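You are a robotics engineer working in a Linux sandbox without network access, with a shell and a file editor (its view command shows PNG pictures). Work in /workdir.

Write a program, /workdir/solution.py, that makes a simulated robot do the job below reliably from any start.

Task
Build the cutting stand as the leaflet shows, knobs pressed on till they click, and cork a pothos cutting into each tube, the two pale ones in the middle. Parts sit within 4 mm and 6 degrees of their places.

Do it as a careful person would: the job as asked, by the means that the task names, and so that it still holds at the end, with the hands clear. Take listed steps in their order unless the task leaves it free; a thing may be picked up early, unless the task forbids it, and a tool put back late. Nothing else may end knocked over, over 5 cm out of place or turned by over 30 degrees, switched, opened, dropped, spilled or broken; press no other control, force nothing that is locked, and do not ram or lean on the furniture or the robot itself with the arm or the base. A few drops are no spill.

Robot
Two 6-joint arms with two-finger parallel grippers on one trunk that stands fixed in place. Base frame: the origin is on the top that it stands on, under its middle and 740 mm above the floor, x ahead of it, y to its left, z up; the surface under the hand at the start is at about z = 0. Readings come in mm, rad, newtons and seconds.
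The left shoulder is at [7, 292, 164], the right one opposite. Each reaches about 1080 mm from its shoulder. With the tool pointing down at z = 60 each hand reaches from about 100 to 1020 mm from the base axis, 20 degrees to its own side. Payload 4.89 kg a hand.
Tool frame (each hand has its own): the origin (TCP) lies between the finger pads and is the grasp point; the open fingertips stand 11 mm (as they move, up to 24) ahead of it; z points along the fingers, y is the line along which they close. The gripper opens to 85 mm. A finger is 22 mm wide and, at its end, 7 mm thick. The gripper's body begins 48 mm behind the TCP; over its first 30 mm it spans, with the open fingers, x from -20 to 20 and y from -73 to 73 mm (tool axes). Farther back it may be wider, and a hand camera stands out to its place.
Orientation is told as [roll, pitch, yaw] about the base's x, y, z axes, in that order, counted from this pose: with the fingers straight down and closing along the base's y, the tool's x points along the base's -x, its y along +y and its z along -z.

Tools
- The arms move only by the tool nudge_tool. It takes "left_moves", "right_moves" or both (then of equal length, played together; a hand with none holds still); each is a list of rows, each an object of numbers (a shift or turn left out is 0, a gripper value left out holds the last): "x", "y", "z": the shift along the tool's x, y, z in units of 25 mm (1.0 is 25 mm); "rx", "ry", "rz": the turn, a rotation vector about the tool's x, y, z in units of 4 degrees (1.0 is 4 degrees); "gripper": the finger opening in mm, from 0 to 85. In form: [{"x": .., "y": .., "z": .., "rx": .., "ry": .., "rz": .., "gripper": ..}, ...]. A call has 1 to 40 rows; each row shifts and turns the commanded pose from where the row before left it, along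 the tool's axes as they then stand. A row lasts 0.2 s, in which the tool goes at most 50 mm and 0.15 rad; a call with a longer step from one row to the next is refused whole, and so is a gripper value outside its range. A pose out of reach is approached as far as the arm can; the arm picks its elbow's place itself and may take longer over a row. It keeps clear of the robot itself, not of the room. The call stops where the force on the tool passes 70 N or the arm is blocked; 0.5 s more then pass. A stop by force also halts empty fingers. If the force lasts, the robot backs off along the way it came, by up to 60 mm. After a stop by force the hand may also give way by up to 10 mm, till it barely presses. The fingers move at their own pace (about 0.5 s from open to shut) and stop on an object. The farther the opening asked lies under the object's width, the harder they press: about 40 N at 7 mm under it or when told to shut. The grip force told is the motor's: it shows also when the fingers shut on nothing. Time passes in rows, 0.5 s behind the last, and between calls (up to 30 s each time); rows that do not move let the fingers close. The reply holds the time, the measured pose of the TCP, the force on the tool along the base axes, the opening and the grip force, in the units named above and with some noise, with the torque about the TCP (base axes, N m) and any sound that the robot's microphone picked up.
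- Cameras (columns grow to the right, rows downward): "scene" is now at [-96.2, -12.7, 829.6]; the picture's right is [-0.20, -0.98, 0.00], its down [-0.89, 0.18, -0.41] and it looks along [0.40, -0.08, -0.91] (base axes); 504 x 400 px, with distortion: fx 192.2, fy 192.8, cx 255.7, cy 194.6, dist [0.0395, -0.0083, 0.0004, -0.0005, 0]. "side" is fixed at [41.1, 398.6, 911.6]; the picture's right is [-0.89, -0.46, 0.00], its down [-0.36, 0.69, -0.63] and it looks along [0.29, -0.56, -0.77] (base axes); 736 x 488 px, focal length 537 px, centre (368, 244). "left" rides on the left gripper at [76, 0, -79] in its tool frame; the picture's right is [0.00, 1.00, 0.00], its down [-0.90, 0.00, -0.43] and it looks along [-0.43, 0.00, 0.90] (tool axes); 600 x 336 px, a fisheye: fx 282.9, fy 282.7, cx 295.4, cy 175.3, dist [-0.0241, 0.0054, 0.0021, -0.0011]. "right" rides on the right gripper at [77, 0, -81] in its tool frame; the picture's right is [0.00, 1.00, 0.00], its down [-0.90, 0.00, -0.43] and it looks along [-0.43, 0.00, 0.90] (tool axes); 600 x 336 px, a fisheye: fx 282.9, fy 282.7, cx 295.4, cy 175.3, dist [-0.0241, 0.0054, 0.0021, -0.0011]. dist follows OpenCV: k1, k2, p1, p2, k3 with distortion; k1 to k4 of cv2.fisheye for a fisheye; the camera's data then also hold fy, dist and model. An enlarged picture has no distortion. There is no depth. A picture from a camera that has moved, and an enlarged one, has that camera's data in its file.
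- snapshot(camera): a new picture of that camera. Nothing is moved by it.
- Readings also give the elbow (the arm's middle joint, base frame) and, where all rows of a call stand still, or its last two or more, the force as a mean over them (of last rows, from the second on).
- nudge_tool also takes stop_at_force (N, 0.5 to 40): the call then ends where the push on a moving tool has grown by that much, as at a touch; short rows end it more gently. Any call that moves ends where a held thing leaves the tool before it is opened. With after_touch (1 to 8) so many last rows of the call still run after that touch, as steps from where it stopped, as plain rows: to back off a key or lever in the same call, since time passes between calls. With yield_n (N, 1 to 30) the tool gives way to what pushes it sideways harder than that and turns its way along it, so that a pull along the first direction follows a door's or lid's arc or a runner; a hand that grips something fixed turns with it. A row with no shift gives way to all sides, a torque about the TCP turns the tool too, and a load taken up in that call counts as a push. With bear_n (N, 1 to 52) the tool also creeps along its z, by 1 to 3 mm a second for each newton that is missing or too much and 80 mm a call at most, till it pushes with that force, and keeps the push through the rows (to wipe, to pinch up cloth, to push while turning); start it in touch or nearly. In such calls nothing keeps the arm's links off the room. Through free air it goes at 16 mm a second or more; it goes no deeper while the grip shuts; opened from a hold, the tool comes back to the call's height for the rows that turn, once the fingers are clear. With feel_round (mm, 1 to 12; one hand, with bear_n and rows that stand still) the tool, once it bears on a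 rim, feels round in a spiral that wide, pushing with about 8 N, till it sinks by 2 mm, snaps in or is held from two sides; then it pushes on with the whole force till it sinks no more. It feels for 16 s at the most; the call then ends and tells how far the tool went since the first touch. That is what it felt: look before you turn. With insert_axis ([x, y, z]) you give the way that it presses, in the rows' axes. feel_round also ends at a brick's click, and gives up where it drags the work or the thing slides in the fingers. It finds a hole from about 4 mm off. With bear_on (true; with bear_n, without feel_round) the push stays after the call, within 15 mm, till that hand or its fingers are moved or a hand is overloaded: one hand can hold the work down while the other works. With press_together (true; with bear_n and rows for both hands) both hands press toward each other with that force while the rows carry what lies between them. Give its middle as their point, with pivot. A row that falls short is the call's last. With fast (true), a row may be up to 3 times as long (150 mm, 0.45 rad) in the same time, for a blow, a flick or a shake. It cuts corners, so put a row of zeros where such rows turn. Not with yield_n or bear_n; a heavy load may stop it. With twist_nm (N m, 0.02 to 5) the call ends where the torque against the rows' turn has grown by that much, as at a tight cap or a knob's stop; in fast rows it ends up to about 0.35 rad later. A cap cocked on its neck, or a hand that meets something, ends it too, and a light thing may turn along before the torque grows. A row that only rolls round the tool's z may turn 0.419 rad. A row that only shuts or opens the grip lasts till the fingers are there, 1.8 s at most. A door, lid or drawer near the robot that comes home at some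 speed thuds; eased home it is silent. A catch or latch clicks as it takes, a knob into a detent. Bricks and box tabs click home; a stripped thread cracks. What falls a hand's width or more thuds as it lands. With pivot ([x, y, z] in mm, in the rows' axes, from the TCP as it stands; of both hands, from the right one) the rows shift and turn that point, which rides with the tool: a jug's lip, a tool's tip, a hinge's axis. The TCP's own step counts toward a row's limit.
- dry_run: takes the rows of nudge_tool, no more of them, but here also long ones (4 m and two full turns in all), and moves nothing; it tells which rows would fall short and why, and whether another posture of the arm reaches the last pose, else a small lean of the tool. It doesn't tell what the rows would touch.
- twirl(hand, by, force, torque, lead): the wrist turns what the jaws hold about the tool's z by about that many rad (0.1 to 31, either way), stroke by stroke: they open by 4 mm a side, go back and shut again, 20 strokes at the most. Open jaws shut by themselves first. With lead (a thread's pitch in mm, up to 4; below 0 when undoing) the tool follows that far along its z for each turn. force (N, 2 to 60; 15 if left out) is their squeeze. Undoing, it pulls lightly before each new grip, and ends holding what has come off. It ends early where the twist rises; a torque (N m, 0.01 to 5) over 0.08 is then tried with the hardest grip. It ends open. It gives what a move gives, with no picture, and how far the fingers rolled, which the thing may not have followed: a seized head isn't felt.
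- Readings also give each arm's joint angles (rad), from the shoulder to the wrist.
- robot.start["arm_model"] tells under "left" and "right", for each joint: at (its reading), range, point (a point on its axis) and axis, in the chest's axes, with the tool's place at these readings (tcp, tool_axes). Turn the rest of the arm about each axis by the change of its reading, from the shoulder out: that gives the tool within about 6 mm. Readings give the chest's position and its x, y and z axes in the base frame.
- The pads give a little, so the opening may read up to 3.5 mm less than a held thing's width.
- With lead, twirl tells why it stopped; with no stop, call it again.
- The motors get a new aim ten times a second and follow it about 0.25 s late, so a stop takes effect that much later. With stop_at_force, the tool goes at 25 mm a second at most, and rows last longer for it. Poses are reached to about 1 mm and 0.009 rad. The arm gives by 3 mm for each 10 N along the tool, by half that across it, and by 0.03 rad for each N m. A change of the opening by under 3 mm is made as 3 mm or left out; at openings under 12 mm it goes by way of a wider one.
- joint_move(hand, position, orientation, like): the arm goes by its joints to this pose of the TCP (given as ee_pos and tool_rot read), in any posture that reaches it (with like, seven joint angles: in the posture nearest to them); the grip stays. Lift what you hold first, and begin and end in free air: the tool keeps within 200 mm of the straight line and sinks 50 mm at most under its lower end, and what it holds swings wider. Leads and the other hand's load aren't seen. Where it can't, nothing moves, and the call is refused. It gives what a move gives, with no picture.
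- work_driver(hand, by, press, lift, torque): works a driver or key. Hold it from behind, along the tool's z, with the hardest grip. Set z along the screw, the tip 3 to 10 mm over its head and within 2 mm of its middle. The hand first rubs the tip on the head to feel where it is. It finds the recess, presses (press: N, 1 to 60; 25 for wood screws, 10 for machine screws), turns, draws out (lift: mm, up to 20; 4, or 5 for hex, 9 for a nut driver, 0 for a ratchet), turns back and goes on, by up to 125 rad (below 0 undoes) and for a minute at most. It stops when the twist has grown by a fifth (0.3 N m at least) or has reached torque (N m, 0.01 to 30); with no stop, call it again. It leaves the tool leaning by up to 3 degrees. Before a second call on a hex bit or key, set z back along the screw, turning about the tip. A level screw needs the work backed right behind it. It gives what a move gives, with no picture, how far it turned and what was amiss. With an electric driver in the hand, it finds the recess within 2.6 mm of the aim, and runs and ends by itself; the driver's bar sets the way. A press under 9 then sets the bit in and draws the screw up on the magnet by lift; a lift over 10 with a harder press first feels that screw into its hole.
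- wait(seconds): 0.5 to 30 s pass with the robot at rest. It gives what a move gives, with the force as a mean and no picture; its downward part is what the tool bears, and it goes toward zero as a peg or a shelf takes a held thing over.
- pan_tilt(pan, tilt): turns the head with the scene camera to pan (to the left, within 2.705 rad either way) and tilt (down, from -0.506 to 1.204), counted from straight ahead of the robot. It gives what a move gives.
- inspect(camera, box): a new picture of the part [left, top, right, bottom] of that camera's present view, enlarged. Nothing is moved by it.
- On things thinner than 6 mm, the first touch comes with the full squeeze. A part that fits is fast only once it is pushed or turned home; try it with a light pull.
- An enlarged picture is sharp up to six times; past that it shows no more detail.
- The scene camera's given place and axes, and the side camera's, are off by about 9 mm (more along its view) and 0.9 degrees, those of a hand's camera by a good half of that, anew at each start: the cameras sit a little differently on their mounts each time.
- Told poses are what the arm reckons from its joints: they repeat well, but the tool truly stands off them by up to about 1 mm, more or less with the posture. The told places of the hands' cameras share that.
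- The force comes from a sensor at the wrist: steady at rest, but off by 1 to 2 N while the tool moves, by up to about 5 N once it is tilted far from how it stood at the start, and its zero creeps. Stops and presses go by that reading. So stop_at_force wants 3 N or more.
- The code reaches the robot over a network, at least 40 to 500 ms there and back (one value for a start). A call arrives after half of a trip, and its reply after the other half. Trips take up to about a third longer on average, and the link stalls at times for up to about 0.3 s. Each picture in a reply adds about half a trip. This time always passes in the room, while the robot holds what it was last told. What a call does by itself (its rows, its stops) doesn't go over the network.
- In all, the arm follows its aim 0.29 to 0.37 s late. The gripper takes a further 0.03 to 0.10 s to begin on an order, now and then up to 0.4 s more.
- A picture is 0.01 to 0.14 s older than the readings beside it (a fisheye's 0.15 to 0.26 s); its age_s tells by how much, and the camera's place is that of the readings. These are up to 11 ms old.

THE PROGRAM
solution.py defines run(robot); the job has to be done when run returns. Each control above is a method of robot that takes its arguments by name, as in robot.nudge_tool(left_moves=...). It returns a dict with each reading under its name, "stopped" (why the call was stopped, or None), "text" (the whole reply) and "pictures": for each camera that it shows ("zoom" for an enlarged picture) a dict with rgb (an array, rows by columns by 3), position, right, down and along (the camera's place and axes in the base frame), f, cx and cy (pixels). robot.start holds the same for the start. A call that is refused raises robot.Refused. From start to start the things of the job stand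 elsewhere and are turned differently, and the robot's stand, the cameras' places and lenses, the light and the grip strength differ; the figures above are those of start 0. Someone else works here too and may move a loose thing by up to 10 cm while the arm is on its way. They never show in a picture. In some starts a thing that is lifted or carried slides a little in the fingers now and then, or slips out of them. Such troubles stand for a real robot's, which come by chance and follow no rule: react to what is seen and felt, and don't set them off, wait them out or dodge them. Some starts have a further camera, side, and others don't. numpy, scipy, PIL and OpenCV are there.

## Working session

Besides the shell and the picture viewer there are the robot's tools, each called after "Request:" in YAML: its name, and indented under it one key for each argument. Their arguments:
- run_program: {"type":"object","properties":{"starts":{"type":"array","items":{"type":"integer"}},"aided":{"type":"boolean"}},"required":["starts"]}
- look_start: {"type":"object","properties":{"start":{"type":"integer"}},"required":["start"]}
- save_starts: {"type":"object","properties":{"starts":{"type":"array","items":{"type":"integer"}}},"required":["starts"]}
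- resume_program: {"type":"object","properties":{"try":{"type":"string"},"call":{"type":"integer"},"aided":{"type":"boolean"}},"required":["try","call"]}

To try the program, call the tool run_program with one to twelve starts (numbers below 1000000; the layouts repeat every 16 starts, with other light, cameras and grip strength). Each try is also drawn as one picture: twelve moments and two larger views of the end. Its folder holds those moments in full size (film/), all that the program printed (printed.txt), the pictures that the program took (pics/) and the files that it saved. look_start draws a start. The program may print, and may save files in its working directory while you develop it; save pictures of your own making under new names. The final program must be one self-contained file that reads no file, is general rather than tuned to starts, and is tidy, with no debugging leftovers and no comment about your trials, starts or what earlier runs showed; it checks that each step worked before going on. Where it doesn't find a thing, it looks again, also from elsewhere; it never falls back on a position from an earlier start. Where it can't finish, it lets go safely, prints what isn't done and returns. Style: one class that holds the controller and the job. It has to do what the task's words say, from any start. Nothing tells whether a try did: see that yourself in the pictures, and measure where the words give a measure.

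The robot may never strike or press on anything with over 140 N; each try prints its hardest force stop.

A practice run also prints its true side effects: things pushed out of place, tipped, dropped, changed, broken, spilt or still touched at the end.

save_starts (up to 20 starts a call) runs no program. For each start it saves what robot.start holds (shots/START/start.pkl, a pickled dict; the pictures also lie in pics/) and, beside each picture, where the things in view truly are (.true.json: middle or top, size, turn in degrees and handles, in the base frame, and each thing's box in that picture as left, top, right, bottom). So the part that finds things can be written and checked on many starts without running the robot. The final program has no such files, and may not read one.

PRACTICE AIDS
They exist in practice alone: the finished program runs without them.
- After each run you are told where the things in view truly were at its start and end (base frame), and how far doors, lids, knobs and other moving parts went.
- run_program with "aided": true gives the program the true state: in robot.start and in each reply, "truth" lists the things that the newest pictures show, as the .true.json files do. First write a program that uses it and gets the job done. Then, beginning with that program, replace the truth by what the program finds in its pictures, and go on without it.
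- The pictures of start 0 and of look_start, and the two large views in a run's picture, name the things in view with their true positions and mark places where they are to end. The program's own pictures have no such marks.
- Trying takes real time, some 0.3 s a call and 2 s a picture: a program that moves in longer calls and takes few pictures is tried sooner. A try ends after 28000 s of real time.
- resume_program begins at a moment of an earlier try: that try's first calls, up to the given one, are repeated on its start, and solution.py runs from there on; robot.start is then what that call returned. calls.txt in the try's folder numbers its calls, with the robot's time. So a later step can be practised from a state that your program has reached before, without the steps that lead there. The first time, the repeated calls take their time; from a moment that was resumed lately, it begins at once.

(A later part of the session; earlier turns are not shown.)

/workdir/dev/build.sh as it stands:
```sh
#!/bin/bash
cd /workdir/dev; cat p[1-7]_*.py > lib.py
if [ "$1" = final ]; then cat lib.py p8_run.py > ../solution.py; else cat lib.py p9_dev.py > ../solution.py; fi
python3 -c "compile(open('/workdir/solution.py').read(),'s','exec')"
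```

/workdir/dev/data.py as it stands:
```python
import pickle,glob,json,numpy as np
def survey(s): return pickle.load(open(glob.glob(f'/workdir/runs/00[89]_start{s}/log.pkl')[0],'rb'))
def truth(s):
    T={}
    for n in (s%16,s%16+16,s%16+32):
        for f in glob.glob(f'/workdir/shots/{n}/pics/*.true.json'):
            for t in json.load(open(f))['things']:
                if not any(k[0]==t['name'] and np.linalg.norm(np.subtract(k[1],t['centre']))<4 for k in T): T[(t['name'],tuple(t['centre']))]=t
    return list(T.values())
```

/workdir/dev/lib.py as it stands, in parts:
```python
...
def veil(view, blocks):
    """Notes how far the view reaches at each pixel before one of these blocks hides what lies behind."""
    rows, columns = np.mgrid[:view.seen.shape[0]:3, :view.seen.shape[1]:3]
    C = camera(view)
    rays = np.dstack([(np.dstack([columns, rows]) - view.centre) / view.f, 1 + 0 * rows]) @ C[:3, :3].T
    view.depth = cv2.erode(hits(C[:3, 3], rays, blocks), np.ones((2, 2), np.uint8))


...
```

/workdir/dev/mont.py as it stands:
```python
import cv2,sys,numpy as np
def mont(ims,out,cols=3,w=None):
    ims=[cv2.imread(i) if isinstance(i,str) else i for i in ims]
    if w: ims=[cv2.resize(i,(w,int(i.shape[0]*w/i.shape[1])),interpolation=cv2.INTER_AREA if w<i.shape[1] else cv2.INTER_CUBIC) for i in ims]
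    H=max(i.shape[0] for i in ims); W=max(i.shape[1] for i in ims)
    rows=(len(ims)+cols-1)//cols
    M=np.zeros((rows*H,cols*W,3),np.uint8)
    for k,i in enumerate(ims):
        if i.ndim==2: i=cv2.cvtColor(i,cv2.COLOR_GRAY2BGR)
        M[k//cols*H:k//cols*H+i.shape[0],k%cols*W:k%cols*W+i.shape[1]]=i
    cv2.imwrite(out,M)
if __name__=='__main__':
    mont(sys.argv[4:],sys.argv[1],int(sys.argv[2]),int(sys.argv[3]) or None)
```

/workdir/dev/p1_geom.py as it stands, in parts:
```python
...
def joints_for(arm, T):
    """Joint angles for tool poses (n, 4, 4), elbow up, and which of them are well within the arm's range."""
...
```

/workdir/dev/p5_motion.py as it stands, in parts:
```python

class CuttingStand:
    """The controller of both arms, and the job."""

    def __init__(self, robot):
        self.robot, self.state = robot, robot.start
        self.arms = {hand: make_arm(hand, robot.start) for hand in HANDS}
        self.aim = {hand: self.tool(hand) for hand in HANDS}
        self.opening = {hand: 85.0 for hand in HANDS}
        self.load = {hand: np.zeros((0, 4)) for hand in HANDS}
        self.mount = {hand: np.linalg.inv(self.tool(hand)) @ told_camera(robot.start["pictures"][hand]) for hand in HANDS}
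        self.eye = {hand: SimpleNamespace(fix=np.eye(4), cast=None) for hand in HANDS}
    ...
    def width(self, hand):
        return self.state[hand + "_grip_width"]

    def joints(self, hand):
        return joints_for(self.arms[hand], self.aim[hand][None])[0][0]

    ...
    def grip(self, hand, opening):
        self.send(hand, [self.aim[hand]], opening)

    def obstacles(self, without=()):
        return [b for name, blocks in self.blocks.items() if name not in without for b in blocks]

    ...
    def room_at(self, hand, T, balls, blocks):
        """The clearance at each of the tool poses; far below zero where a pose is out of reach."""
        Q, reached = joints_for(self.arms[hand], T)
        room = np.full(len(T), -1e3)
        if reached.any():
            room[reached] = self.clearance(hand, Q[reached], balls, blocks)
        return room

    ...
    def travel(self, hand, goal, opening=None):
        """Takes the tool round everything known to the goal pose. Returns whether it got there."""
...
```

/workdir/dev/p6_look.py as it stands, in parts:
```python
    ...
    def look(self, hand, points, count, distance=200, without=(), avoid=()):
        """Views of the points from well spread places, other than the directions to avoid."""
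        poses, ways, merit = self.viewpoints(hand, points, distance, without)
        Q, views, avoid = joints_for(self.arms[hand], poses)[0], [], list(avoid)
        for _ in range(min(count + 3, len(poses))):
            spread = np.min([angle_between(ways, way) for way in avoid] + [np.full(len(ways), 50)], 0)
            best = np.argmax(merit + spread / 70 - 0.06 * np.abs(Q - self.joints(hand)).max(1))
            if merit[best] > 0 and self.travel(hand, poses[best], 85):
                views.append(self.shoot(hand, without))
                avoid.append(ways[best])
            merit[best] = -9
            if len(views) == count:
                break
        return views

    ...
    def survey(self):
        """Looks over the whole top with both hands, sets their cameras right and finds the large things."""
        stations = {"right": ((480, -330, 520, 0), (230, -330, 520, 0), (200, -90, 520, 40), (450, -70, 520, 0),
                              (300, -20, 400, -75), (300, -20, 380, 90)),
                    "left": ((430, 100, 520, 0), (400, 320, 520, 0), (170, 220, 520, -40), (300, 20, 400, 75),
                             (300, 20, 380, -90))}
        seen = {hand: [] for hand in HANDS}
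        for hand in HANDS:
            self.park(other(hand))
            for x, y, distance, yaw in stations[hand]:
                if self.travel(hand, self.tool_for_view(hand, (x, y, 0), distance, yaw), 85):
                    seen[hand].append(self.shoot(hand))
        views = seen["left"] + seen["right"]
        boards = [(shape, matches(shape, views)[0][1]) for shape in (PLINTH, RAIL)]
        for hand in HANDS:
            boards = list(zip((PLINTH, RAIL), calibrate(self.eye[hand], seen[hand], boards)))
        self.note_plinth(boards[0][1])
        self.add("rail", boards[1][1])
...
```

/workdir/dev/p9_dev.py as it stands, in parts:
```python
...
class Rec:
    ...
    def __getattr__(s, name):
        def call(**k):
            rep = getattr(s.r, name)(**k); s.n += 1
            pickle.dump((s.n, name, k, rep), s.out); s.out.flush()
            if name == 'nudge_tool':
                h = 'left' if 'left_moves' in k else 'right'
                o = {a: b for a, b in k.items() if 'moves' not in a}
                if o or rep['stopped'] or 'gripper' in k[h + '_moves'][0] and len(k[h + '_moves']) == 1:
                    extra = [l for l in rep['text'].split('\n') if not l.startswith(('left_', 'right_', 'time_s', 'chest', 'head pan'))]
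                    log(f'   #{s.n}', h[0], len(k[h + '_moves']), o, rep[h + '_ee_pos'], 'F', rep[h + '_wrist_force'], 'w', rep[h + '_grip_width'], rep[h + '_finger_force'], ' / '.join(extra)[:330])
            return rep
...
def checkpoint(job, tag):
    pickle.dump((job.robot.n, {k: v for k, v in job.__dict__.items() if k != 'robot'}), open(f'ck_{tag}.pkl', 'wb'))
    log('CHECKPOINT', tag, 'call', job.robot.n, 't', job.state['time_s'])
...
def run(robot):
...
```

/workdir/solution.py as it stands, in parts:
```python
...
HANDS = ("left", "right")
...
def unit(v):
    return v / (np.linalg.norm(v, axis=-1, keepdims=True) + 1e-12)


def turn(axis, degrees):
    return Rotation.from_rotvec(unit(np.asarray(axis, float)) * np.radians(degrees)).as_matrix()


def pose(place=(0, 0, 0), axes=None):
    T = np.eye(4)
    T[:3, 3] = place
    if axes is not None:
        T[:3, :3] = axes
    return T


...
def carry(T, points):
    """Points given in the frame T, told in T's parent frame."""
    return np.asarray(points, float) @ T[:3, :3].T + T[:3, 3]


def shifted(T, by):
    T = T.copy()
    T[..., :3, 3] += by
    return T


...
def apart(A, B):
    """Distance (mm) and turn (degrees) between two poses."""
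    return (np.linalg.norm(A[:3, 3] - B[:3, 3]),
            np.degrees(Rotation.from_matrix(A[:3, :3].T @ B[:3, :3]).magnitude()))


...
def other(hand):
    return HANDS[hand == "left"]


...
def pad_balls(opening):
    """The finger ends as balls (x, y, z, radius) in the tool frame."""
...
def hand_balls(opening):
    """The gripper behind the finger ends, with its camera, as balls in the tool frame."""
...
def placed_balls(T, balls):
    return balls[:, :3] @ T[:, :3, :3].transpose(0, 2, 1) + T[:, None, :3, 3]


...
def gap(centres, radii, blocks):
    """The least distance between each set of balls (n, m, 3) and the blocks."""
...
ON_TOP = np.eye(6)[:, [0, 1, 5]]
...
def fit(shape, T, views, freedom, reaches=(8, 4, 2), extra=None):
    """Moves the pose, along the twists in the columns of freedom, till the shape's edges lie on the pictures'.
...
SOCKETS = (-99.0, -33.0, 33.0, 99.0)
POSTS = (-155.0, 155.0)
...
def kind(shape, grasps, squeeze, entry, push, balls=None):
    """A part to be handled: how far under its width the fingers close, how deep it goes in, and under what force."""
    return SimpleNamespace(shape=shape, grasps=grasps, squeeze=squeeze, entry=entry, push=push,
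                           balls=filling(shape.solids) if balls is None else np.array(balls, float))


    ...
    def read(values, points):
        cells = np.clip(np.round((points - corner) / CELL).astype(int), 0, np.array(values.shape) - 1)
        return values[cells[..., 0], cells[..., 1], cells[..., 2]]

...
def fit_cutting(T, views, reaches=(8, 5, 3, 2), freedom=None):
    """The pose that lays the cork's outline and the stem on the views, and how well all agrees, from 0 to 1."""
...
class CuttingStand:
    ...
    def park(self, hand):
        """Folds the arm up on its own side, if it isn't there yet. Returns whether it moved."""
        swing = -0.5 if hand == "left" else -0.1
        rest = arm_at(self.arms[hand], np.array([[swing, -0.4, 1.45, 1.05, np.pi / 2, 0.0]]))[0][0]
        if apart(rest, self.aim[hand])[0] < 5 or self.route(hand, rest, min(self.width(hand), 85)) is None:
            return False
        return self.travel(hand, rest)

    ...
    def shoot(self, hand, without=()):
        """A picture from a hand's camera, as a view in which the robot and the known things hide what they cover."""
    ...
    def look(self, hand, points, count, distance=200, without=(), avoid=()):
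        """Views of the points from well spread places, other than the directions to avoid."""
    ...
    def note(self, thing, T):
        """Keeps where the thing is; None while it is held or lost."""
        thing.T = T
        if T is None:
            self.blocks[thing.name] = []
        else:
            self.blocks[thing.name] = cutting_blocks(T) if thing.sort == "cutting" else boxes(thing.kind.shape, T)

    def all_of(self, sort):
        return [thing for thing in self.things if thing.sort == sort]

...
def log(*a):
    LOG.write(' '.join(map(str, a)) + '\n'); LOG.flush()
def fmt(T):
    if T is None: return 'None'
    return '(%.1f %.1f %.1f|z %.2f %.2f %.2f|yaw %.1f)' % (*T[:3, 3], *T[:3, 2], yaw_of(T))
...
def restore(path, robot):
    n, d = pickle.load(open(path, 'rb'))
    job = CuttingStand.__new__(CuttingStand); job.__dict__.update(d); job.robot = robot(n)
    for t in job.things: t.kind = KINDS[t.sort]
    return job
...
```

View /workdir/v/a.png

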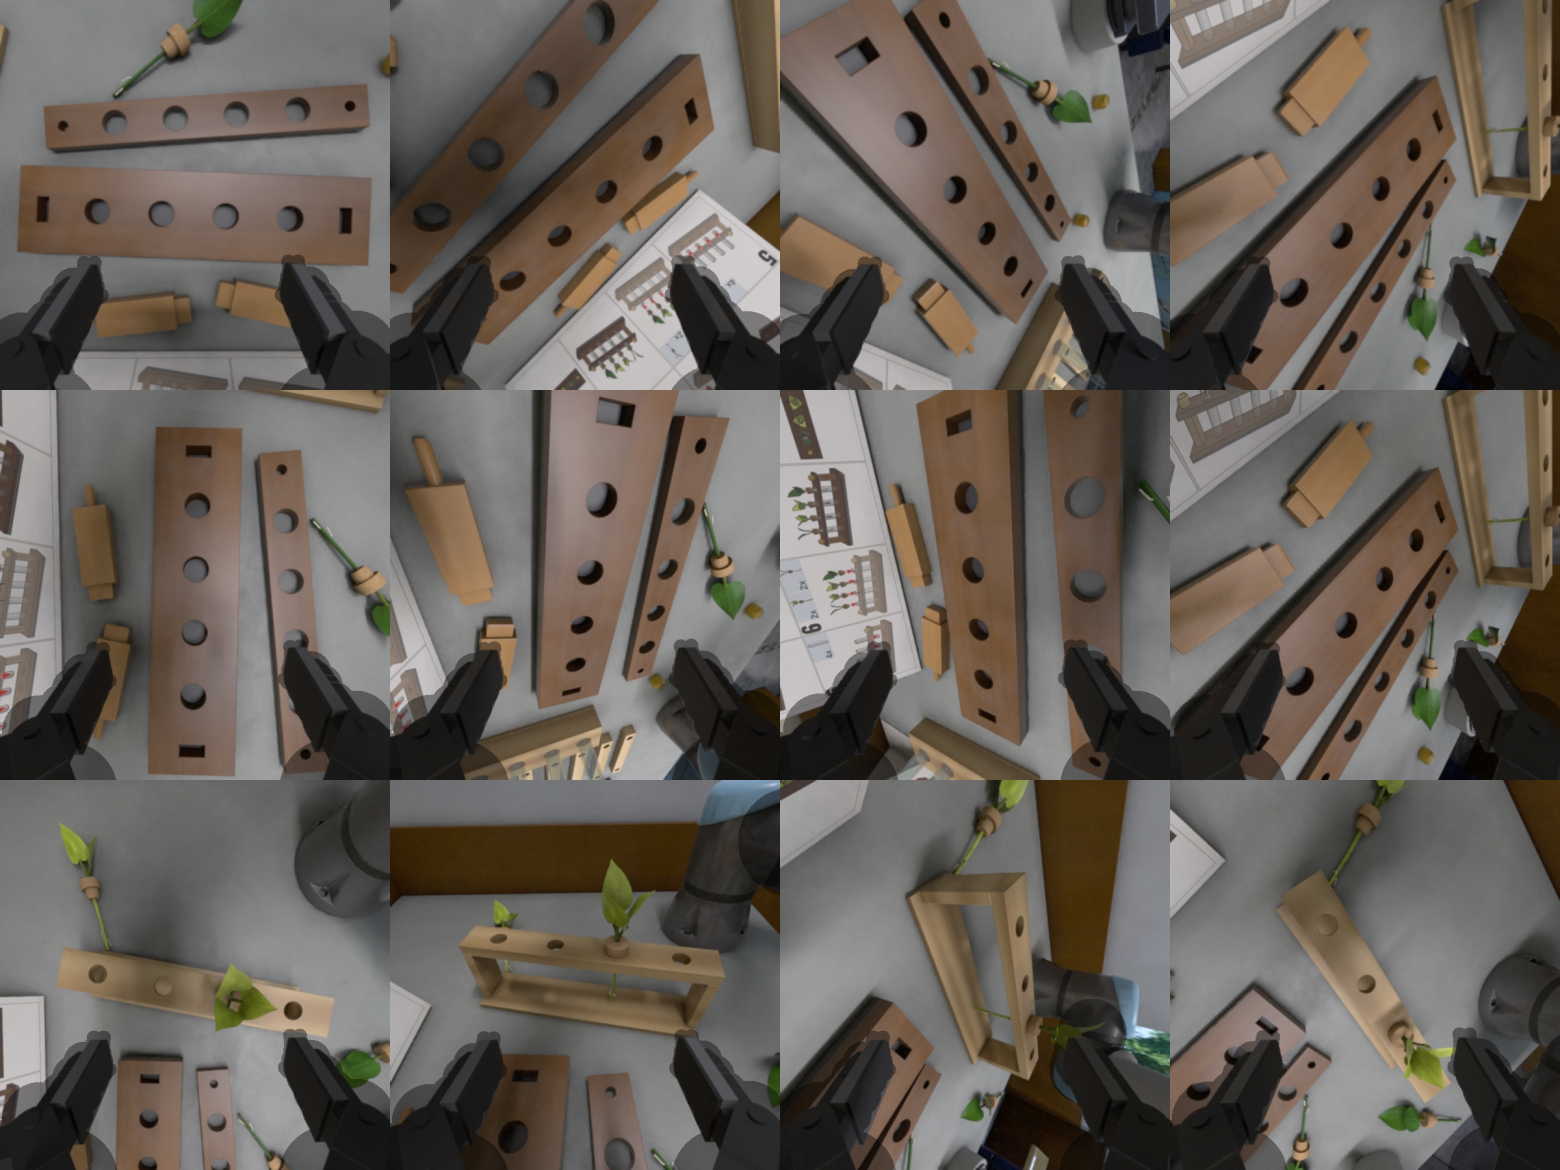

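```bash
cd /workdir/dev; cat > p7_job.py <<'EOF'

    # ------------------------------------------------------------ planning a grasp

    def ease(self, hand, poses, way, without):
        """How freely the open hand comes to each pose along its fingers, from 0 to 2; far below if it doesn't."""
        pads, body = np.vstack([pad_balls(way.opening), pad_balls(way.width)]), hand_balls(way.opening)
        blocks, top = self.obstacles([*without, "top"]), self.blocks["top"]
        alive, room = np.flatnonzero(gap(placed_balls(poses, pads), pads[:, 3], top) > 1), np.full(len(poses), -9.0)
        tips = rest = np.full(len(alive), 1e3)
        for back in (0, 22, APPROACH):
            T = poses[alive] @ pose(-back * Z)
            tips = np.minimum(tips, gap(placed_balls(T, pads), pads[:, 3], blocks))
            rest = np.minimum(rest, self.room_at(hand, T, body, blocks + top))
            free = (tips > 0.5) & (rest > 1.5)
            alive, tips, rest = alive[free], tips[free], rest[free]
        room[alive] = np.minimum(tips, 6) / 6 + np.minimum(rest, 24) / 24
        return room

    def way_out(self, hand, thing, grasp, way):
        """Shifts that lift the thing from among its neighbours, and how much it would brush against them."""
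        balls, blocks = thing.kind.balls, self.obstacles([thing.name, "top"])
        rise = 105 if thing.T[2, 2] > 0.9 and thing.sort == "cutting" else 60
        hand_itself, best = np.vstack([pad_balls(way.width), hand_balls(way.width)]), (None, 9.0)
        sideways = [turn(Z, a) @ unit(thing.T[:3, 2] * (1, 1, 0) + 1e-3 * X) for a in range(0, 360, 45)]
        for slide in [0 * X] + [far * aside + 3 * Z for far in (25, 55, 95) for aside in sideways]:
            path = np.vstack([np.linspace(0 * X, slide, 5), np.linspace(slide, slide + rise * Z, 9)])
            at = (carry(thing.T, balls[:, :3]) + path[:, None]).reshape(-1, 1, 3)
            depth = np.maximum(balls[:, 3] - gap(at, np.zeros(1), blocks).reshape(len(path), -1), 0)
            cost = np.maximum(depth - depth[0], 0).max(0).sum() / 15 + np.linalg.norm(slide) / 150
            if cost < best[1] and self.room_at(hand, shifted(np.tile(grasp, (len(path), 1, 1)), path), hand_itself, blocks).min() > 0:
                best = ([slide, slide + rise * Z], cost)
            if best[1] < 0.2:
                break
        return best

    def plan(self, thing, goal=None, hands=HANDS):
        """The best grasp by which a hand takes the thing and, if a goal pose is given, sets it there."""
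        options = []
        for hand, way in itertools.product(hands, thing.kind.grasps):
            takes = thing.T @ way.poses
            take = self.ease(hand, takes, way, [thing.name])
            if thing.sort == "cutting":
                balls = np.vstack([pad_balls(way.opening), hand_balls(way.opening)])
                take += np.minimum(gap(placed_balls(takes, balls), balls[:, 3], self.blocks[thing.name][-1:]), 0) / 15
            take -= way.cost + 0.3 * (1 + takes[:, 2, 2])
            put, puts = np.zeros(1), [None]
            if goal is not None and take.max() > -5:
                puts = goal @ way.poses
                put = self.ease(hand, puts, way, [thing.name])
                over = self.room_at(hand, shifted(puts, (thing.kind.entry + HOVER) * Z), hand_balls(way.width), self.obstacles())
                put = np.where(over > 3, put, -9)
            options.append(SimpleNamespace(hand=hand, way=way, score=take.max() + put.max(), take=takes[take.argmax()],
                                           held=np.linalg.inv(way.poses[take.argmax()]), puts=puts, put_ease=put))
        options = sorted((option for option in options if option.score > -4), key=lambda option: -option.score)[:6]
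        for option in options:
            option.lift, brushing = self.way_out(option.hand, thing, option.take, option.way)
            option.score -= brushing
        return max((option for option in options if option.lift), key=lambda option: option.score, default=None)

    # ------------------------------------------------------------ taking and holding

    def marks_of(self, thing):
        """Points of the thing that a view should show."""
        if thing.sort == "cutting":
            return carry(thing.T, np.outer((-70, -35, 0, 8, 12), Z) + (0, 0, 0))
        corners = np.vstack(thing.kind.shape.solids)
        return carry(thing.T, np.linspace(corners.min(0), corners.max(0), 7)[1:-1])

    def refit(self, thing, views, T, reaches=(8, 4, 2)):
        if thing.sort == "cutting":
            return fit_cutting(T, views, reaches)
        return fit(thing.kind.shape, T, views, ON_TOP, reaches)

    def examine(self, hand, thing):
        """Looks closely at where the thing should be and notes where it is. Returns the views, or None if it is gone."""
        if thing.sort == "tube":
            return []
        distance = 300 if thing.sort == "rail" else 190
        views = self.look(hand, self.marks_of(thing), 3 if thing.sort == "cutting" else 2, distance, [thing.name])
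        T, share = self.refit(thing, views, thing.T)
        log('  examine', thing.name, fmt(T), round(share, 2), np.round(apart(T, thing.T), 1))
        if share < 0.5:
            return None
        self.note(thing, T)
        return views

    def pick(self, thing, plan):
        """Takes the thing by the planned grasp and lifts it. Returns whether the hand holds it."""
        hand, way = plan.hand, plan.way
        near = plan.take @ pose(-APPROACH * Z)
        if not self.travel(hand, near, way.opening):
            return False
        self.shoot(hand, [thing.name])
        if self.slide(hand, plan.take, 25, stop_at_force=10):
            self.slide(hand, near, 60)
            return False
        self.grip(hand, way.width - thing.kind.squeeze)
        if abs(self.width(hand) - way.width + 1) > 4:
            self.grip(hand, way.opening)
            self.slide(hand, near, 60)
            return False
        self.note(thing, None)
        thing.held = plan.held
        self.load[hand] = np.column_stack([carry(plan.held, thing.kind.balls[:, :3]), thing.kind.balls[:, 3]])
        self.shoot(hand)
        for shift in plan.lift:
            if shift.any():
                self.slide(hand, shifted(plan.take, shift), 70)
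        return True

    def release(self, hand, opening):
        """Opens the fingers and draws them back."""
        self.grip(hand, opening)
        self.load[hand] = np.zeros((0, 4))
        self.slide(hand, self.aim[hand] @ pose(-APPROACH * Z), 80)
EOF
python3 - <<'EOF'
s=open('/workdir/dev/p5_motion.py').read()
s=s.replace('''

class CuttingStand:''','''

# ---------------------------------------------------------------- the robot at work

APPROACH, HOVER = 50, 14


class CuttingStand:''',1)
open('/workdir/dev/p5_motion.py','w').write(s)
EOF
./build.sh; cat > off.py <<'EOF'
# offline preamble: loads the built program
import sys; sys.path.insert(0,'/workdir/dev')
exec(compile(open('/workdir/solution.py').read(),'/workdir/solution.py','exec'))
from mont import mont
from data import *
LOG=sys.stdout
def show(view,gamma=0.7): return (255*(np.clip(view.rgb[...,::-1],0,255)/255.)**gamma*(0.6+0.4*view.seen[...,None])).astype('u1').copy()
def dots(im,uv,col,sc=1):
    for u in np.round((uv+0.5)*sc-0.5).astype(int):
        if 0<=u[0]<im.shape[1] and 0<=u[1]<im.shape[0]: im[u[1],u[0]]=col
def replies(run):
    out=[]; f=open(glob.glob(f'/workdir/runs/{run}*/replies.pkl')[0],'rb')
    try:
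        while 1: out.append(pickle.load(f))
    except EOFError: return out
EOF
python3 - <<'EOF'
exec(open('/workdir/dev/off.py').read())
job=restore('/workdir/runs/010_start5/ck_survey.pkl',lambda n:None)
P=job.plinth
def rep(t,goal):
    t0=time.time(); p=job.plan(t,goal)
    if p is None: print(t.name,'no plan'); return
    print(t.name,p.hand,round(p.score,2),'cost',round(p.way.cost,2),'take',fmt(p.take),'put',fmt(p.puts[p.put_ease.argmax()]),np.round(p.lift[0]),'%.1fs'%(time.time()-t0))
U=job.all_of('upright')
for u,x in zip(U,POSTS): rep(u,P@pose((x,0,28))); job.note(u,P@pose((x,0,28)))
r=job.all_of('rail')[0]; rep(r,P@pose((0,0,113))); job.note(r,P@pose((0,0,113)))
for u,x in zip(job.all_of('knob'),POSTS): rep(u,P@pose((x,0,128))); job.note(u,P@pose((x,0,128)))
for u,x in zip(job.all_of('tube'),SOCKETS): rep(u,P@pose((x,0,4))); job.note(u,P@pose((x,0,4)))
for u,x in zip(job.all_of('cutting'),SOCKETS): rep(u,P@pose((x,0,149))); job.note(u,P@pose((x,0,149)))
EOF
```

```text
upright 5 right 3.17 cost 0.1 take (471.0 -58.8 28.1|z -0.06 0.50 -0.87|yaw 96.4) put (353.0 -98.6 105.0|z -0.03 -0.87 -0.50|yaw 87.7) [0. 0. 0.] 1.4s
upright 6 left 3.39 cost 0.1 take (463.3 154.6 28.1|z -0.10 -0.49 -0.87|yaw -101.8) put (363.9 173.0 105.0|z 0.03 0.87 -0.50|yaw -92.3) [0. 0. 0.] 1.2s
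rail 0 left 3.75 cost 0.0 take (251.5 51.3 24.3|z 0.00 0.00 -1.00|yaw -86.2) put (358.5 37.2 137.3|z 0.00 0.00 -1.00|yaw -92.3) [0. 0. 0.] 3.0s
knob 7 right 3.83 cost 0.0 take (190.0 260.6 29.0|z 0.00 0.00 -1.00|yaw -11.2) put (352.3 -117.7 157.0|z 0.00 0.00 -1.00|yaw -2.3) [0. 0. 0.] 1.0s
knob 8 left 3.83 cost 0.0 take (34.6 122.5 29.0|z 0.00 0.00 -1.00|yaw 99.5) put (364.7 192.1 157.0|z 0.00 0.00 -1.00|yaw -2.3) [0. 0. 0.] 1.0s
tube 1 left 3.5 cost 0.0 take (339.0 331.2 157.0|z 0.00 0.00 -1.00|yaw -177.6) put (354.5 -61.7 155.0|z 0.00 0.00 -1.00|yaw 102.7) [0. 0. 0.] 1.5s
tube 2 left 3.5 cost 0.0 take (394.9 333.6 157.0|z 0.00 0.00 -1.00|yaw -177.6) put (357.2 4.2 155.0|z 0.00 0.00 -1.00|yaw 42.7) [0. 0. 0.] 1.5s
tube 3 left 3.5 cost 0.0 take (450.9 336.0 157.0|z 0.00 0.00 -1.00|yaw 17.4) put (359.8 70.2 155.0|z 0.00 0.00 -1.00|yaw 42.7) [0. 0. 0.] 1.4s
tube 4 left 3.5 cost 0.0 take (506.8 338.4 157.0|z 0.00 0.00 -1.00|yaw -87.6) put (362.5 136.1 155.0|z 0.00 0.00 -1.00|yaw 102.7) [0. 0. 0.] 1.2s
cutting 9 no plan
cutting 10 right 2.29 cost 0.9 take (163.7 35.6 32.9|z 0.06 -0.43 -0.90|yaw -46.2) put (374.2 3.6 172.1|z -0.88 0.04 -0.47|yaw -2.3) [0. 0. 0.] 4.1s
cutting 11 left 2.69 cost 0.2 take (15.1 -145.2 28.7|z -0.36 -0.11 -0.93|yaw -153.8) put (345.4 70.8 164.7|z 0.88 -0.04 -0.47|yaw 177.7) [0. 0. 0.] 3.5s
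cutting 12 left 2.12 cost 0.8 take (255.3 -220.7 134.5|z 0.16 0.57 -0.81|yaw -107.5) put (363.0 149.0 173.1|z -0.03 -0.79 -0.62|yaw 87.7) [19. 51.  3.] 5.9s
```

```bash
cd /workdir/dev; cat >> p7_job.py <<'EOF'

    def feel_hold(self, hand, thing):
        """Looks at the thing in the fingers. Returns its pose in the tool's frame, or None if it is gone."""
        view, tool = self.shoot(hand), self.tool(hand)
        if thing.sort == "tube":
            return thing.held
        freedom = np.zeros((6, 4))
        freedom[:3, :3], freedom[3:, 3] = tool[:3, :3], tool[:3, 1]
        veil(view, [])
        if thing.sort == "cutting":
            T, share = fit_cutting(tool @ thing.held, [view], (5, 3, 2), freedom)
        else:
            T, share = fit(thing.kind.shape, tool @ thing.held, [view], freedom, (5, 3, 2, 1.5))
        held = np.linalg.inv(tool) @ T
        log('  hold', thing.name, round(share, 2), np.round(held[:3, 3] - thing.held[:3, 3], 2),
            np.round(Rotation.from_matrix(held[:3, :3] @ thing.held[:3, :3].T).as_rotvec(degrees=True), 2))
        return thing.held

    def insert(self, thing, plan):
        hand, entry = plan.hand, thing.kind.entry
        Q = joints_for(self.arms[hand], plan.puts)[0]
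        put = plan.puts[np.argmax(plan.put_ease - 0.03 * np.abs(Q - self.joints(hand)).sum(1))]
        seat = put @ plan.held
        if not self.travel(hand, shifted(put, (entry + HOVER) * Z)):
            return False
        put = seat @ np.linalg.inv(self.feel_hold(hand, thing))
        self.slide(hand, shifted(put, (entry + 4) * Z), 40)
        self.slide(hand, shifted(put, -3 * Z), 10 if entry < 40 else 25, stop_at_force=8)
        log('  left to go', round(self.tool(hand)[2, 3] - put[2, 3], 1))
        self.note(thing, seat)
        return put
EOF
./build.sh; cat > script.py <<'EOF'
job=restore('/workdir/runs/010_start5/ck_survey.pkl',lambda n:Rec(robot,n))
def do(t,seat):
    goal=job.plinth@pose(seat)
    plan=job.plan(t,goal); job.examine(plan.hand,t); plan=job.plan(t,goal,[plan.hand])
    log(t.name,plan.hand,'take',fmt(plan.take))
    if not job.pick(t,plan): log('pick failed'); return
    job.feel_hold(plan.hand,t)
    put=job.insert(t,plan)
    job.slide(plan.hand,shifted(put,-6*Z),5,stop_at_force=t.kind.push if t.kind.push<40 else 40)
    log('  after push',round(job.tool(plan.hand)[2,3]-put[2,3],1))
    job.shoot(plan.hand)
    job.release(plan.hand,plan.way.opening)
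    job.shoot(plan.hand)
    checkpoint(job,t.name.replace(' ',''))
for u,x in zip(job.all_of('upright'),POSTS): do(u,(x,0,28))
do(job.all_of('rail')[0],(0,0,113))
for u,x in zip(job.all_of('knob'),POSTS): do(u,(x,0,128))
EOF
```

```text
(no output)
```

Request:
resume_program:
  try: "010_start5"
  call: 48

```text
start 5: the program ran to its end; ended at 246 s after 64 calls; force stops 0; side effects: none; picture: runs/011_start5/film.png
truly, at the start (base frame, mm): stand plinth middle [359.0, 38.0, 14.0], turned -92.0 degrees; wooden upright middle [457.0, 126.0, 9.0], turned 78.0 degrees; wooden upright middle [468.0, -29.0, 9.0], turned -83.0 degrees; tube rail middle [252.0, 51.0, 8.0], turned -86.0 degrees; glass tube middle [339.0, 330.0, 79.0], turned 95.0 degrees; glass tube middle [395.0, 333.0, 79.0], turned 92.0 degrees; glass tube middle [451.0, 335.0, 79.0], turned 92.0 degrees; glass tube middle [507.0, 338.0, 79.0], turned 92.0 degrees; dark pothos cutting middle [11.0, -146.0, 14.0], turned -74.0 degrees; pale pothos cutting middle [247.0, -229.0, 101.0], turned 168.0 degrees; pale pothos cutting middle [430.0, -387.0, 12.0], turned -166.0 degrees; dark pothos cutting middle [170.0, 20.0, 14.0], turned 29.0 degrees; brass knob middle [191.0, 260.0, 12.0], turned -50.0 degrees; brass knob middle [36.0, 123.0, 12.0], turned 33.0 degrees; board stack leaflet middle [628.0, 610.0, 133.0], turned -90.0 degrees; cutting holder middle [287.0, -237.0, 51.0], turned -101.0 degrees
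truly, at the end (base frame, mm): stand plinth middle [359.0, 38.0, 14.0], turned -92.0 degrees; wooden upright middle [365.0, 193.0, 76.0], turned 88.0 degrees; wooden upright middle [353.0, -117.0, 76.0], turned -92.0 degrees; tube rail middle [359.0, 38.0, 121.0], turned -92.0 degrees; glass tube middle [339.0, 330.0, 79.0], turned 95.0 degrees; glass tube middle [395.0, 333.0, 79.0], turned 92.0 degrees; glass tube middle [451.0, 335.0, 79.0], turned 92.0 degrees; glass tube middle [507.0, 338.0, 79.0], turned 92.0 degrees; dark pothos cutting middle [11.0, -146.0, 14.0], turned -74.0 degrees; pale pothos cutting middle [247.0, -229.0, 101.0], turned 168.0 degrees; pale pothos cutting middle [430.0, -387.0, 12.0], turned -166.0 degrees; dark pothos cutting middle [170.0, 20.0, 14.0], turned 29.0 degrees; brass knob middle [191.0, 260.0, 12.0], turned -50.0 degrees; brass knob middle [36.0, 123.0, 12.0], turned 33.0 degrees
Traceback (most recent call last):
  File "solution.py", line 1330, in run
    exec(compile(open('/workdir/dev/script.py').read(), 'script', 'exec'), env)
    ~~~~^^^^^^^^^^^^^^^^^^^^^^^^^^^^^^^^^^^^^^^^^^^^^^^^^^^^^^^^^^^^^^^^^^^^^^^
  File "script", line 17, in <module>
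  File "script", line 4, in do
  File "solution.py", line 1225, in examine
    T, share = self.refit(thing, views, thing.T)
               ~~~~~~~~~~^^^^^^^^^^^^^^^^^^^^^^^
  File "solution.py", line 1217, in refit
    return fit(thing.kind.shape, T, views, ON_TOP, reaches)
  File "solution.py", line 515, in fit
    weight = np.concatenate([m.weight for m in marks])
ValueError: need at least one array to concatenate
```

```bash
cd /workdir/dev; cat ../runs/011_start5/log.txt | head -50 | cut -c1-420; ls ../runs/011_start5/pics | grep png | tr '\n' ' '
```

```text
  examine upright 5 (462.4 18.3 9.0|z 0.11 -0.99 0.00|yaw -83.5) 0.98 [0.5 0.1]
upright 5 right take (471.1 -58.2 28.1|z -0.06 0.50 -0.87|yaw 96.5)
   #56 r 10 {'stop_at_force': 10} [471.1, -58.3, 28.2] F [1.2, -1.8, -1.1] w 58.1 0.1 right joints allow a turn about the tool's z of: [1.222, -4.712]
   #57 r 1 {} [471.1, -58.2, 28.4] F [1.3, -1.5, -1.1] w 35.9 36.9 right joints allow a turn about the tool's z of: [1.222, -4.712]
  hold upright 5 0.92 [-0.57 -0.57 -0.74] [ 0.    0.67 -0.  ]
  hold upright 5 0.85 [-1.69 -0.8   2.13] [ 0.   -1.29  0.  ]
   #64 r 12 {'stop_at_force': 8} [353.5, -98.1, 105.3] F [0.1, 1.7, 3.5] w 35.9 37.0 right joints allow a turn about the tool's z of: [0.175, -5.76] / stopped in row 12 (right hand): the force on the tool changed by as much as was asked; the commanded pose now lies on the row's line, as far along as the tool got
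  left to go 0.3
   #65 r 7 {'stop_at_force': 15} [353.4, -97.9, 105.3] F [0.3, 1.7, 2.3] w 35.9 36.8 right joints allow a turn about the tool's z of: [0.175, -5.76] / stopped in row 7 (right hand): the force on the tool changed by as much as was asked; the commanded pose now lies on the row's line, as far along as the tool got
  after push 0.3
   #67 r 1 {} [353.3, -99.1, 105.0] F [0.2, 1.5, 1.9] w 57.7 0.1 right joints allow a turn about the tool's z of: [0.175, -5.76]
CHECKPOINT upright5 call 69 t 156.8
  examine upright 6 (446.9 79.1 9.0|z 0.21 0.98 0.00|yaw 77.6) 0.78 [0.6 0.5]
upright 6 left take (463.4 154.3 28.1|z -0.11 -0.49 -0.87|yaw -102.4)
   #77 l 10 {'stop_at_force': 10} [463.7, 154.5, 28.5] F [1.5, -0.6, -0.6] w 58.5 0.1 left joints allow a turn about the tool's z of: [4.363, -1.571]
   #78 l 1 {} [463.0, 154.8, 28.6] F [0.7, -0.1, 0.3] w 35.9 37.7 left joints allow a turn about the tool's z of: [4.363, -1.571]
  hold upright 6 0.93 [ 0.29 -0.32  0.64] [-0.   -0.12  0.  ]
  hold upright 6 0.76 [-1.21  0.18  2.16] [0.   0.45 0.  ]
   #85 l 12 {'stop_at_force': 8} [364.3, 173.0, 105.6] F [-0.9, 1.1, -0.1] w 35.9 37.1 left joints allow a turn about the tool's z of: [5.585, -0.349] / stopped in row 12 (left hand): the force on the tool changed by as much as was asked; the commanded pose now lies on the row's line, as far along as the tool got
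  left to go 0.6
   #86 l 7 {'stop_at_force': 15} [364.3, 172.7, 105.6] F [-0.6, 0.8, -0.4] w 35.9 37.4 left joints allow a turn about the tool's z of: [5.585, -0.349] / stopped in row 6 (left hand): the force on the tool changed by as much as was asked; the commanded pose now lies on the row's line, as far along as the tool got
  after push 0.6
   #88 l 1 {} [364.5, 173.3, 105.7] F [-0.2, 0.6, -1.4] w 57.7 0.0 left joints allow a turn about the tool's z of: [5.585, -0.349]
CHECKPOINT upright6 call 90 t 199.3
  examine rail 0 (252.0 50.6 0.0|z 0.00 0.00 1.00|yaw 93.7) 0.97 [0.9 0.1]
rail 0 left take (252.0 50.6 24.3|z 0.00 0.00 -1.00|yaw -86.3)
   #97 l 10 {'stop_at_force': 10} [252.8, 50.2, 24.7] F [-0.3, 0.3, 0.5] w 68.2 0.0 left joints allow a turn about the tool's z of: [5.411, -0.524]
   #98 l 1 {} [252.6, 50.3, 24.7] F [-0.6, 0.7, 0.7] w 46.0 37.3 left joints allow a turn about the tool's z of: [5.411, -0.524]
  hold rail 0 0.99 [-0.13  0.22  0.28] [-0.   -0.53  0.  ]
  hold rail 0 0.96 [-0.35  0.41  0.34] [-0.   -0.55 -0.  ]
   #105 l 17 {'stop_at_force': 8} [358.2, 37.9, 137.6] F [-0.1, 0.0, 2.9] w 46.0 36.9 left joints allow a turn about the tool's z of: [5.061, -0.873]
  left to go 0.3
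   #106 l 7 {'stop_at_force': 15} [358.2, 37.4, 137.7] F [0.1, 0.6, 1.1] w 46.0 37.2 left joints allow a turn about the tool's z of: [5.061, -0.873] / stopped in row 7 (left hand): the force on the tool changed by as much as was asked; the commanded pose now lies on the row's line, as far along as the tool got
  after push 0.4
   #108 l 1 {} [358.4, 38.3, 137.7] F [0.1, 0.1, -0.5] w 68.2 0.1 left joints allow a turn about the tool's z of: [5.061, -0.873]
CHECKPOINT rail0 call 110 t 238.4
Traceback (most recent call last):
  File "solution.py", line 1330, in run
    exec(compile(open('/workdir/dev/script.py').read(), 'script', 'exec'), env)
    ~~~~^^^^^^^^^^^^^^^^^^^^^^^^^^^^^^^^^^^^^^^^^^^^^^^^^^^^^^^^^^^^^^^^^^^^^^^
  File "script", line 17, in <module>
  File "script", line 4, in do
  File "solution.py", line 1225, in examine
    T, share = self.refit(thing, views, thing.T)
               ~~~~~~~~~~^^^^^^^^^^^^^^^^^^^^^^^
  File "solution.py", line 1217, in refit
    return fit(thing.kind.shape, T, views, ON_TOP, reaches)
  File "solution.py", line 515, in fit
    weight = np.concatenate([m.weight for m in marks])
ValueError: need at least one array to concatenate
064_zoom.png 068_zoom.png 071_zoom.png 074_zoom.png 077_zoom.png 080_zoom.png 082_zoom.png 087_zoom.png 090_zoom.png 093_zoom.png 096_zoom.png 099_zoom.png 102_zoom.png 104_zoom.png 107_zoom.png 111_zoom.png 115_zoom.png 117_zoom.png 120_zoom.png 122_zoom.png 125_zoom.png 128_zoom.png 130_zoom.png 134_zoom.png 138_zoom.png 
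```

```bash
cd /workdir/dev; sed -n '46,52p;$p' ../runs/011_start5/calls.txt; cd ../runs/011_start5/pics; python3 /workdir/dev/mont.py /workdir/v/a.png 4 390 071_zoom.png 074_zoom.png 080_zoom.png 082_zoom.png 096_zoom.png 104_zoom.png 107_zoom.png 111_zoom.png 120_zoom.png 125_zoom.png 130_zoom.png 138_zoom.png; ls | head -12
```

```text
46 107.5 s inspect
47 111.7 s nudge_tool
48 111.9 s inspect
49 118.6 s nudge_tool
50 121.5 s nudge_tool
51 121.8 s inspect
52 125.1 s nudge_tool
112 245.6 s nudge_tool
064_zoom.json
064_zoom.png
068_zoom.json
068_zoom.png
071_zoom.json
071_zoom.png
074_zoom.json
074_zoom.png
077_zoom.json
077_zoom.png
080_zoom.json
080_zoom.png
```

View /workdir/v/a.png

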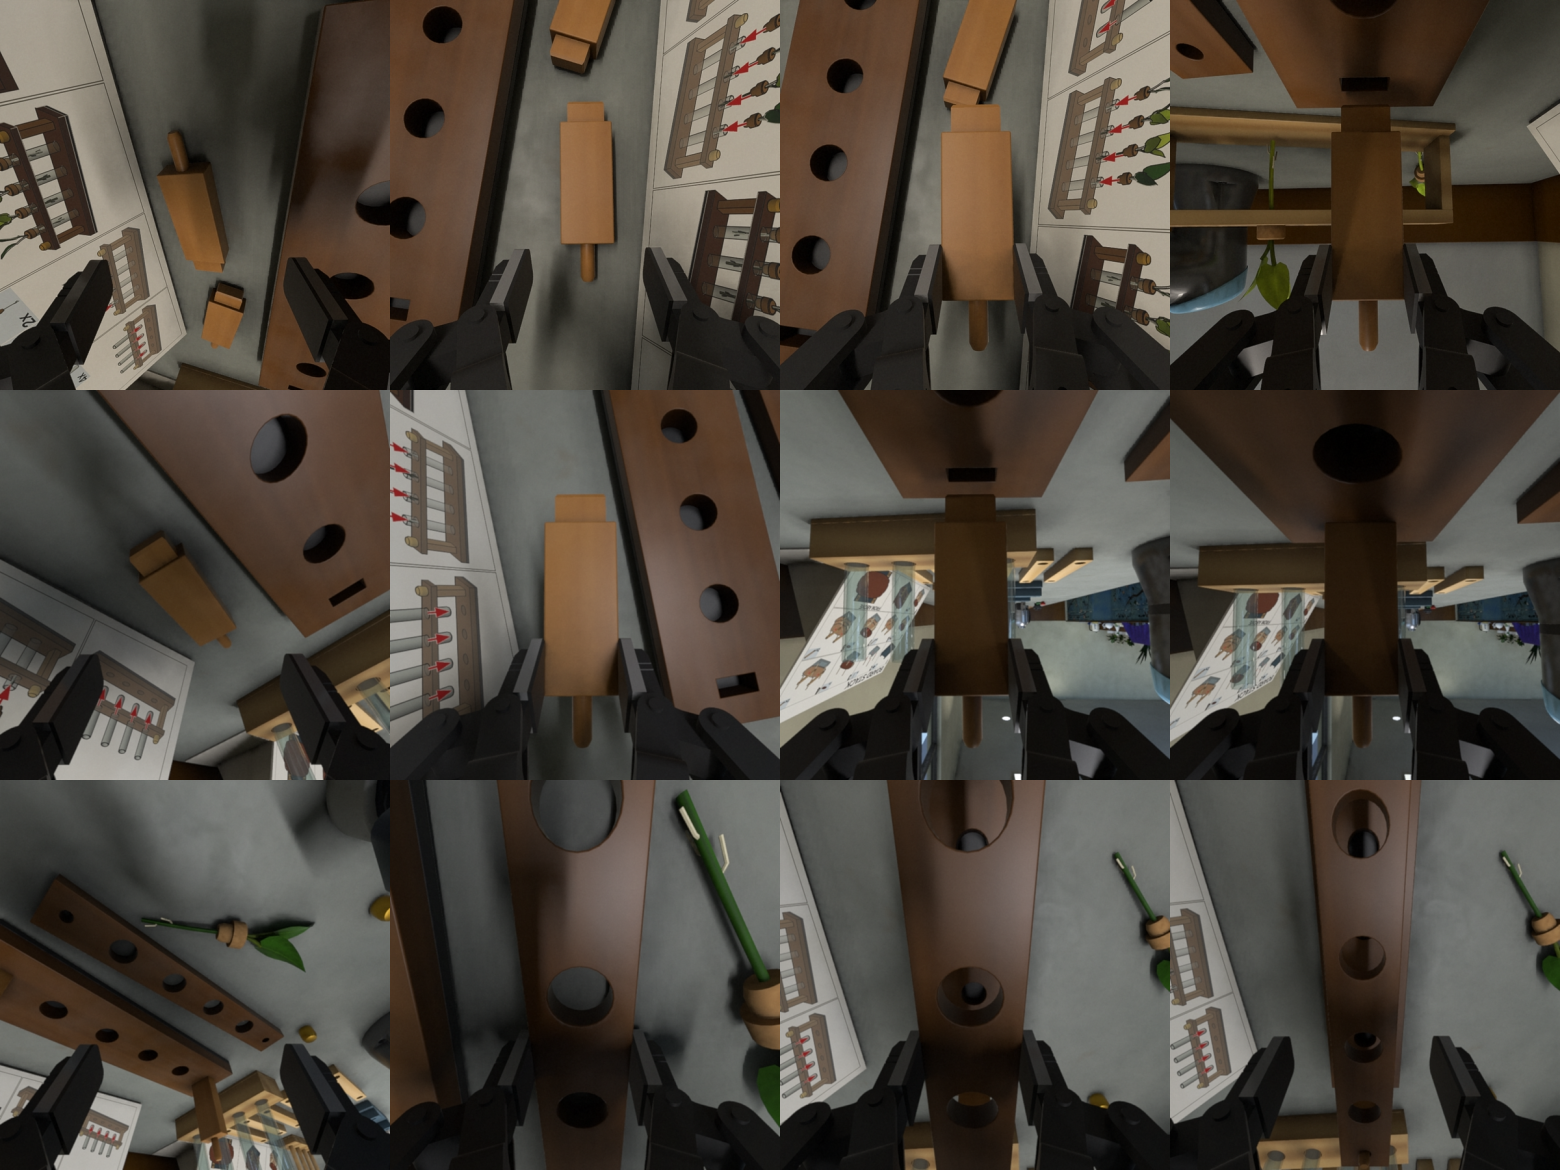

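```bash
cd /workdir
cd dev; python3 - <<'EOF'
s=open('p6_look.py').read()
s=s.replace('''        poses, ways, merit = self.viewpoints''','''        self.park(other(hand))
        poses, ways, merit = self.viewpoints''')
open('p6_look.py','w').write(s)
s=open('p9_dev.py').read()
s=s.replace("if not l.startswith(('left_', 'right_', 'time_s', 'chest', 'head pan'))]","if not l.startswith(('left_', 'right_', 'time_s', 'chest', 'head pan')) and 'joints allow' not in l]").replace("' / '.join(extra)[:330]","' / '.join(extra).replace(\"the force on the tool changed by as much as was asked; the commanded pose now lies on the row's line, as far along as the tool got\", 'FORCE')[:330]")
s=s.replace("if o or rep['stopped'] or","if o or rep['stopped'] or 'sound' in rep['text'] or 'click' in rep['text'] or")
open('p9_dev.py','w').write(s)
EOF
./build.sh; cat > script.py <<'EOF'
job=restore('/workdir/runs/011_start5/ck_rail0.pkl',lambda n:Rec(robot,n))
def do(t,seat):
    goal=job.plinth@pose(seat)
    plan=job.plan(t,goal); job.park(other(plan.hand)); job.examine(plan.hand,t); plan=job.plan(t,goal,[plan.hand])
    log(t.name,plan.hand,'take',fmt(plan.take))
    if not job.pick(t,plan): log('pick failed'); return
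    job.feel_hold(plan.hand,t)
    put=job.insert(t,plan)
    for f in {'knob':(15,25,40),'tube':(8,),'cutting':(12,20,30)}[t.sort]:
        job.slide(plan.hand,shifted(put,-14*Z),5,stop_at_force=f)
        log('  after push',f,round(job.tool(plan.hand)[2,3]-put[2,3],1))
    job.shoot(plan.hand)
    job.release(plan.hand,plan.way.opening)
    job.shoot(plan.hand)
    checkpoint(job,t.name.replace(' ',''))
for u,x in zip(job.all_of('knob'),POSTS): do(u,(x,0,128))
for u,x in zip(job.all_of('tube'),SOCKETS): do(u,(x,0,8))
EOF
```

```text
(no output)
```

Request:
resume_program:
  try: "011_start5"
  call: 110

```text
start 5: the program ran to its end; ended at 246 s after 2 calls; force stops 0; side effects: none; picture: runs/012_start5/film.png
truly, at the start (base frame, mm): stand plinth middle [359.0, 38.0, 14.0], turned -92.0 degrees; wooden upright middle [457.0, 126.0, 9.0], turned 78.0 degrees; wooden upright middle [468.0, -29.0, 9.0], turned -83.0 degrees; tube rail middle [252.0, 51.0, 8.0], turned -86.0 degrees; glass tube middle [339.0, 330.0, 79.0], turned 95.0 degrees; glass tube middle [395.0, 333.0, 79.0], turned 92.0 degrees; glass tube middle [451.0, 335.0, 79.0], turned 92.0 degrees; glass tube middle [507.0, 338.0, 79.0], turned 92.0 degrees; dark pothos cutting middle [11.0, -146.0, 14.0], turned -74.0 degrees; pale pothos cutting middle [247.0, -229.0, 101.0], turned 168.0 degrees; pale pothos cutting middle [430.0, -387.0, 12.0], turned -166.0 degrees; dark pothos cutting middle [170.0, 20.0, 14.0], turned 29.0 degrees; brass knob middle [191.0, 260.0, 12.0], turned -50.0 degrees; brass knob middle [36.0, 123.0, 12.0], turned 33.0 degrees; board stack leaflet middle [628.0, 610.0, 133.0], turned -90.0 degrees; cutting holder middle [287.0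, -237.0, 51.0], turned -101.0 degrees
truly, at the end (base frame, mm): stand plinth middle [359.0, 38.0, 14.0], turned -92.0 degrees; wooden upright middle [365.0, 193.0, 76.0], turned 88.0 degrees; wooden upright middle [353.0, -117.0, 76.0], turned -92.0 degrees; tube rail middle [359.0, 38.0, 121.0], turned -92.0 degrees; glass tube middle [339.0, 330.0, 79.0], turned 95.0 degrees; glass tube middle [395.0, 333.0, 79.0], turned 92.0 degrees; glass tube middle [451.0, 335.0, 79.0], turned 92.0 degrees; glass tube middle [507.0, 338.0, 79.0], turned 92.0 degrees; dark pothos cutting middle [11.0, -146.0, 14.0], turned -74.0 degrees; pale pothos cutting middle [247.0, -229.0, 101.0], turned 168.0 degrees; pale pothos cutting middle [430.0, -387.0, 12.0], turned -166.0 degrees; dark pothos cutting middle [170.0, 20.0, 14.0], turned 29.0 degrees; brass knob middle [191.0, 260.0, 12.0], turned -50.0 degrees; brass knob middle [36.0, 123.0, 12.0], turned 33.0 degrees
Traceback (most recent call last):
  File "solution.py", line 1331, in run
    exec(compile(open('/workdir/dev/script.py').read(), 'script', 'exec'), env)
    ~~~~^^^^^^^^^^^^^^^^^^^^^^^^^^^^^^^^^^^^^^^^^^^^^^^^^^^^^^^^^^^^^^^^^^^^^^^
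  File "script", line 16, in <module>
  File "script", line 4, in do
  File "solution.py", line 1226, in examine
    T, share = self.refit(thing, views, thing.T)
               ~~~~~~~~~~^^^^^^^^^^^^^^^^^^^^^^^
  File "solution.py", line 1218, in refit
    return fit(thing.kind.shape, T, views, ON_TOP, reaches)
  File "solution.py", line 515, in fit
    weight = np.concatenate([m.weight for m in marks])
ValueError: need at least one array to concatenate
```

```bash
cd /workdir/dev; cat ../runs/012_start5/log.txt | cut -c1-330; ls ../runs/012_start5/pics | grep png | tr '\n' ' '
```

```text
Traceback (most recent call last):
  File "solution.py", line 1331, in run
    exec(compile(open('/workdir/dev/script.py').read(), 'script', 'exec'), env)
    ~~~~^^^^^^^^^^^^^^^^^^^^^^^^^^^^^^^^^^^^^^^^^^^^^^^^^^^^^^^^^^^^^^^^^^^^^^^
  File "script", line 16, in <module>
  File "script", line 4, in do
  File "solution.py", line 1226, in examine
    T, share = self.refit(thing, views, thing.T)
               ~~~~~~~~~~^^^^^^^^^^^^^^^^^^^^^^^
  File "solution.py", line 1218, in refit
    return fit(thing.kind.shape, T, views, ON_TOP, reaches)
  File "solution.py", line 515, in fit
    weight = np.concatenate([m.weight for m in marks])
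ValueError: need at least one array to concatenate

real 6
140_zoom.png 
```

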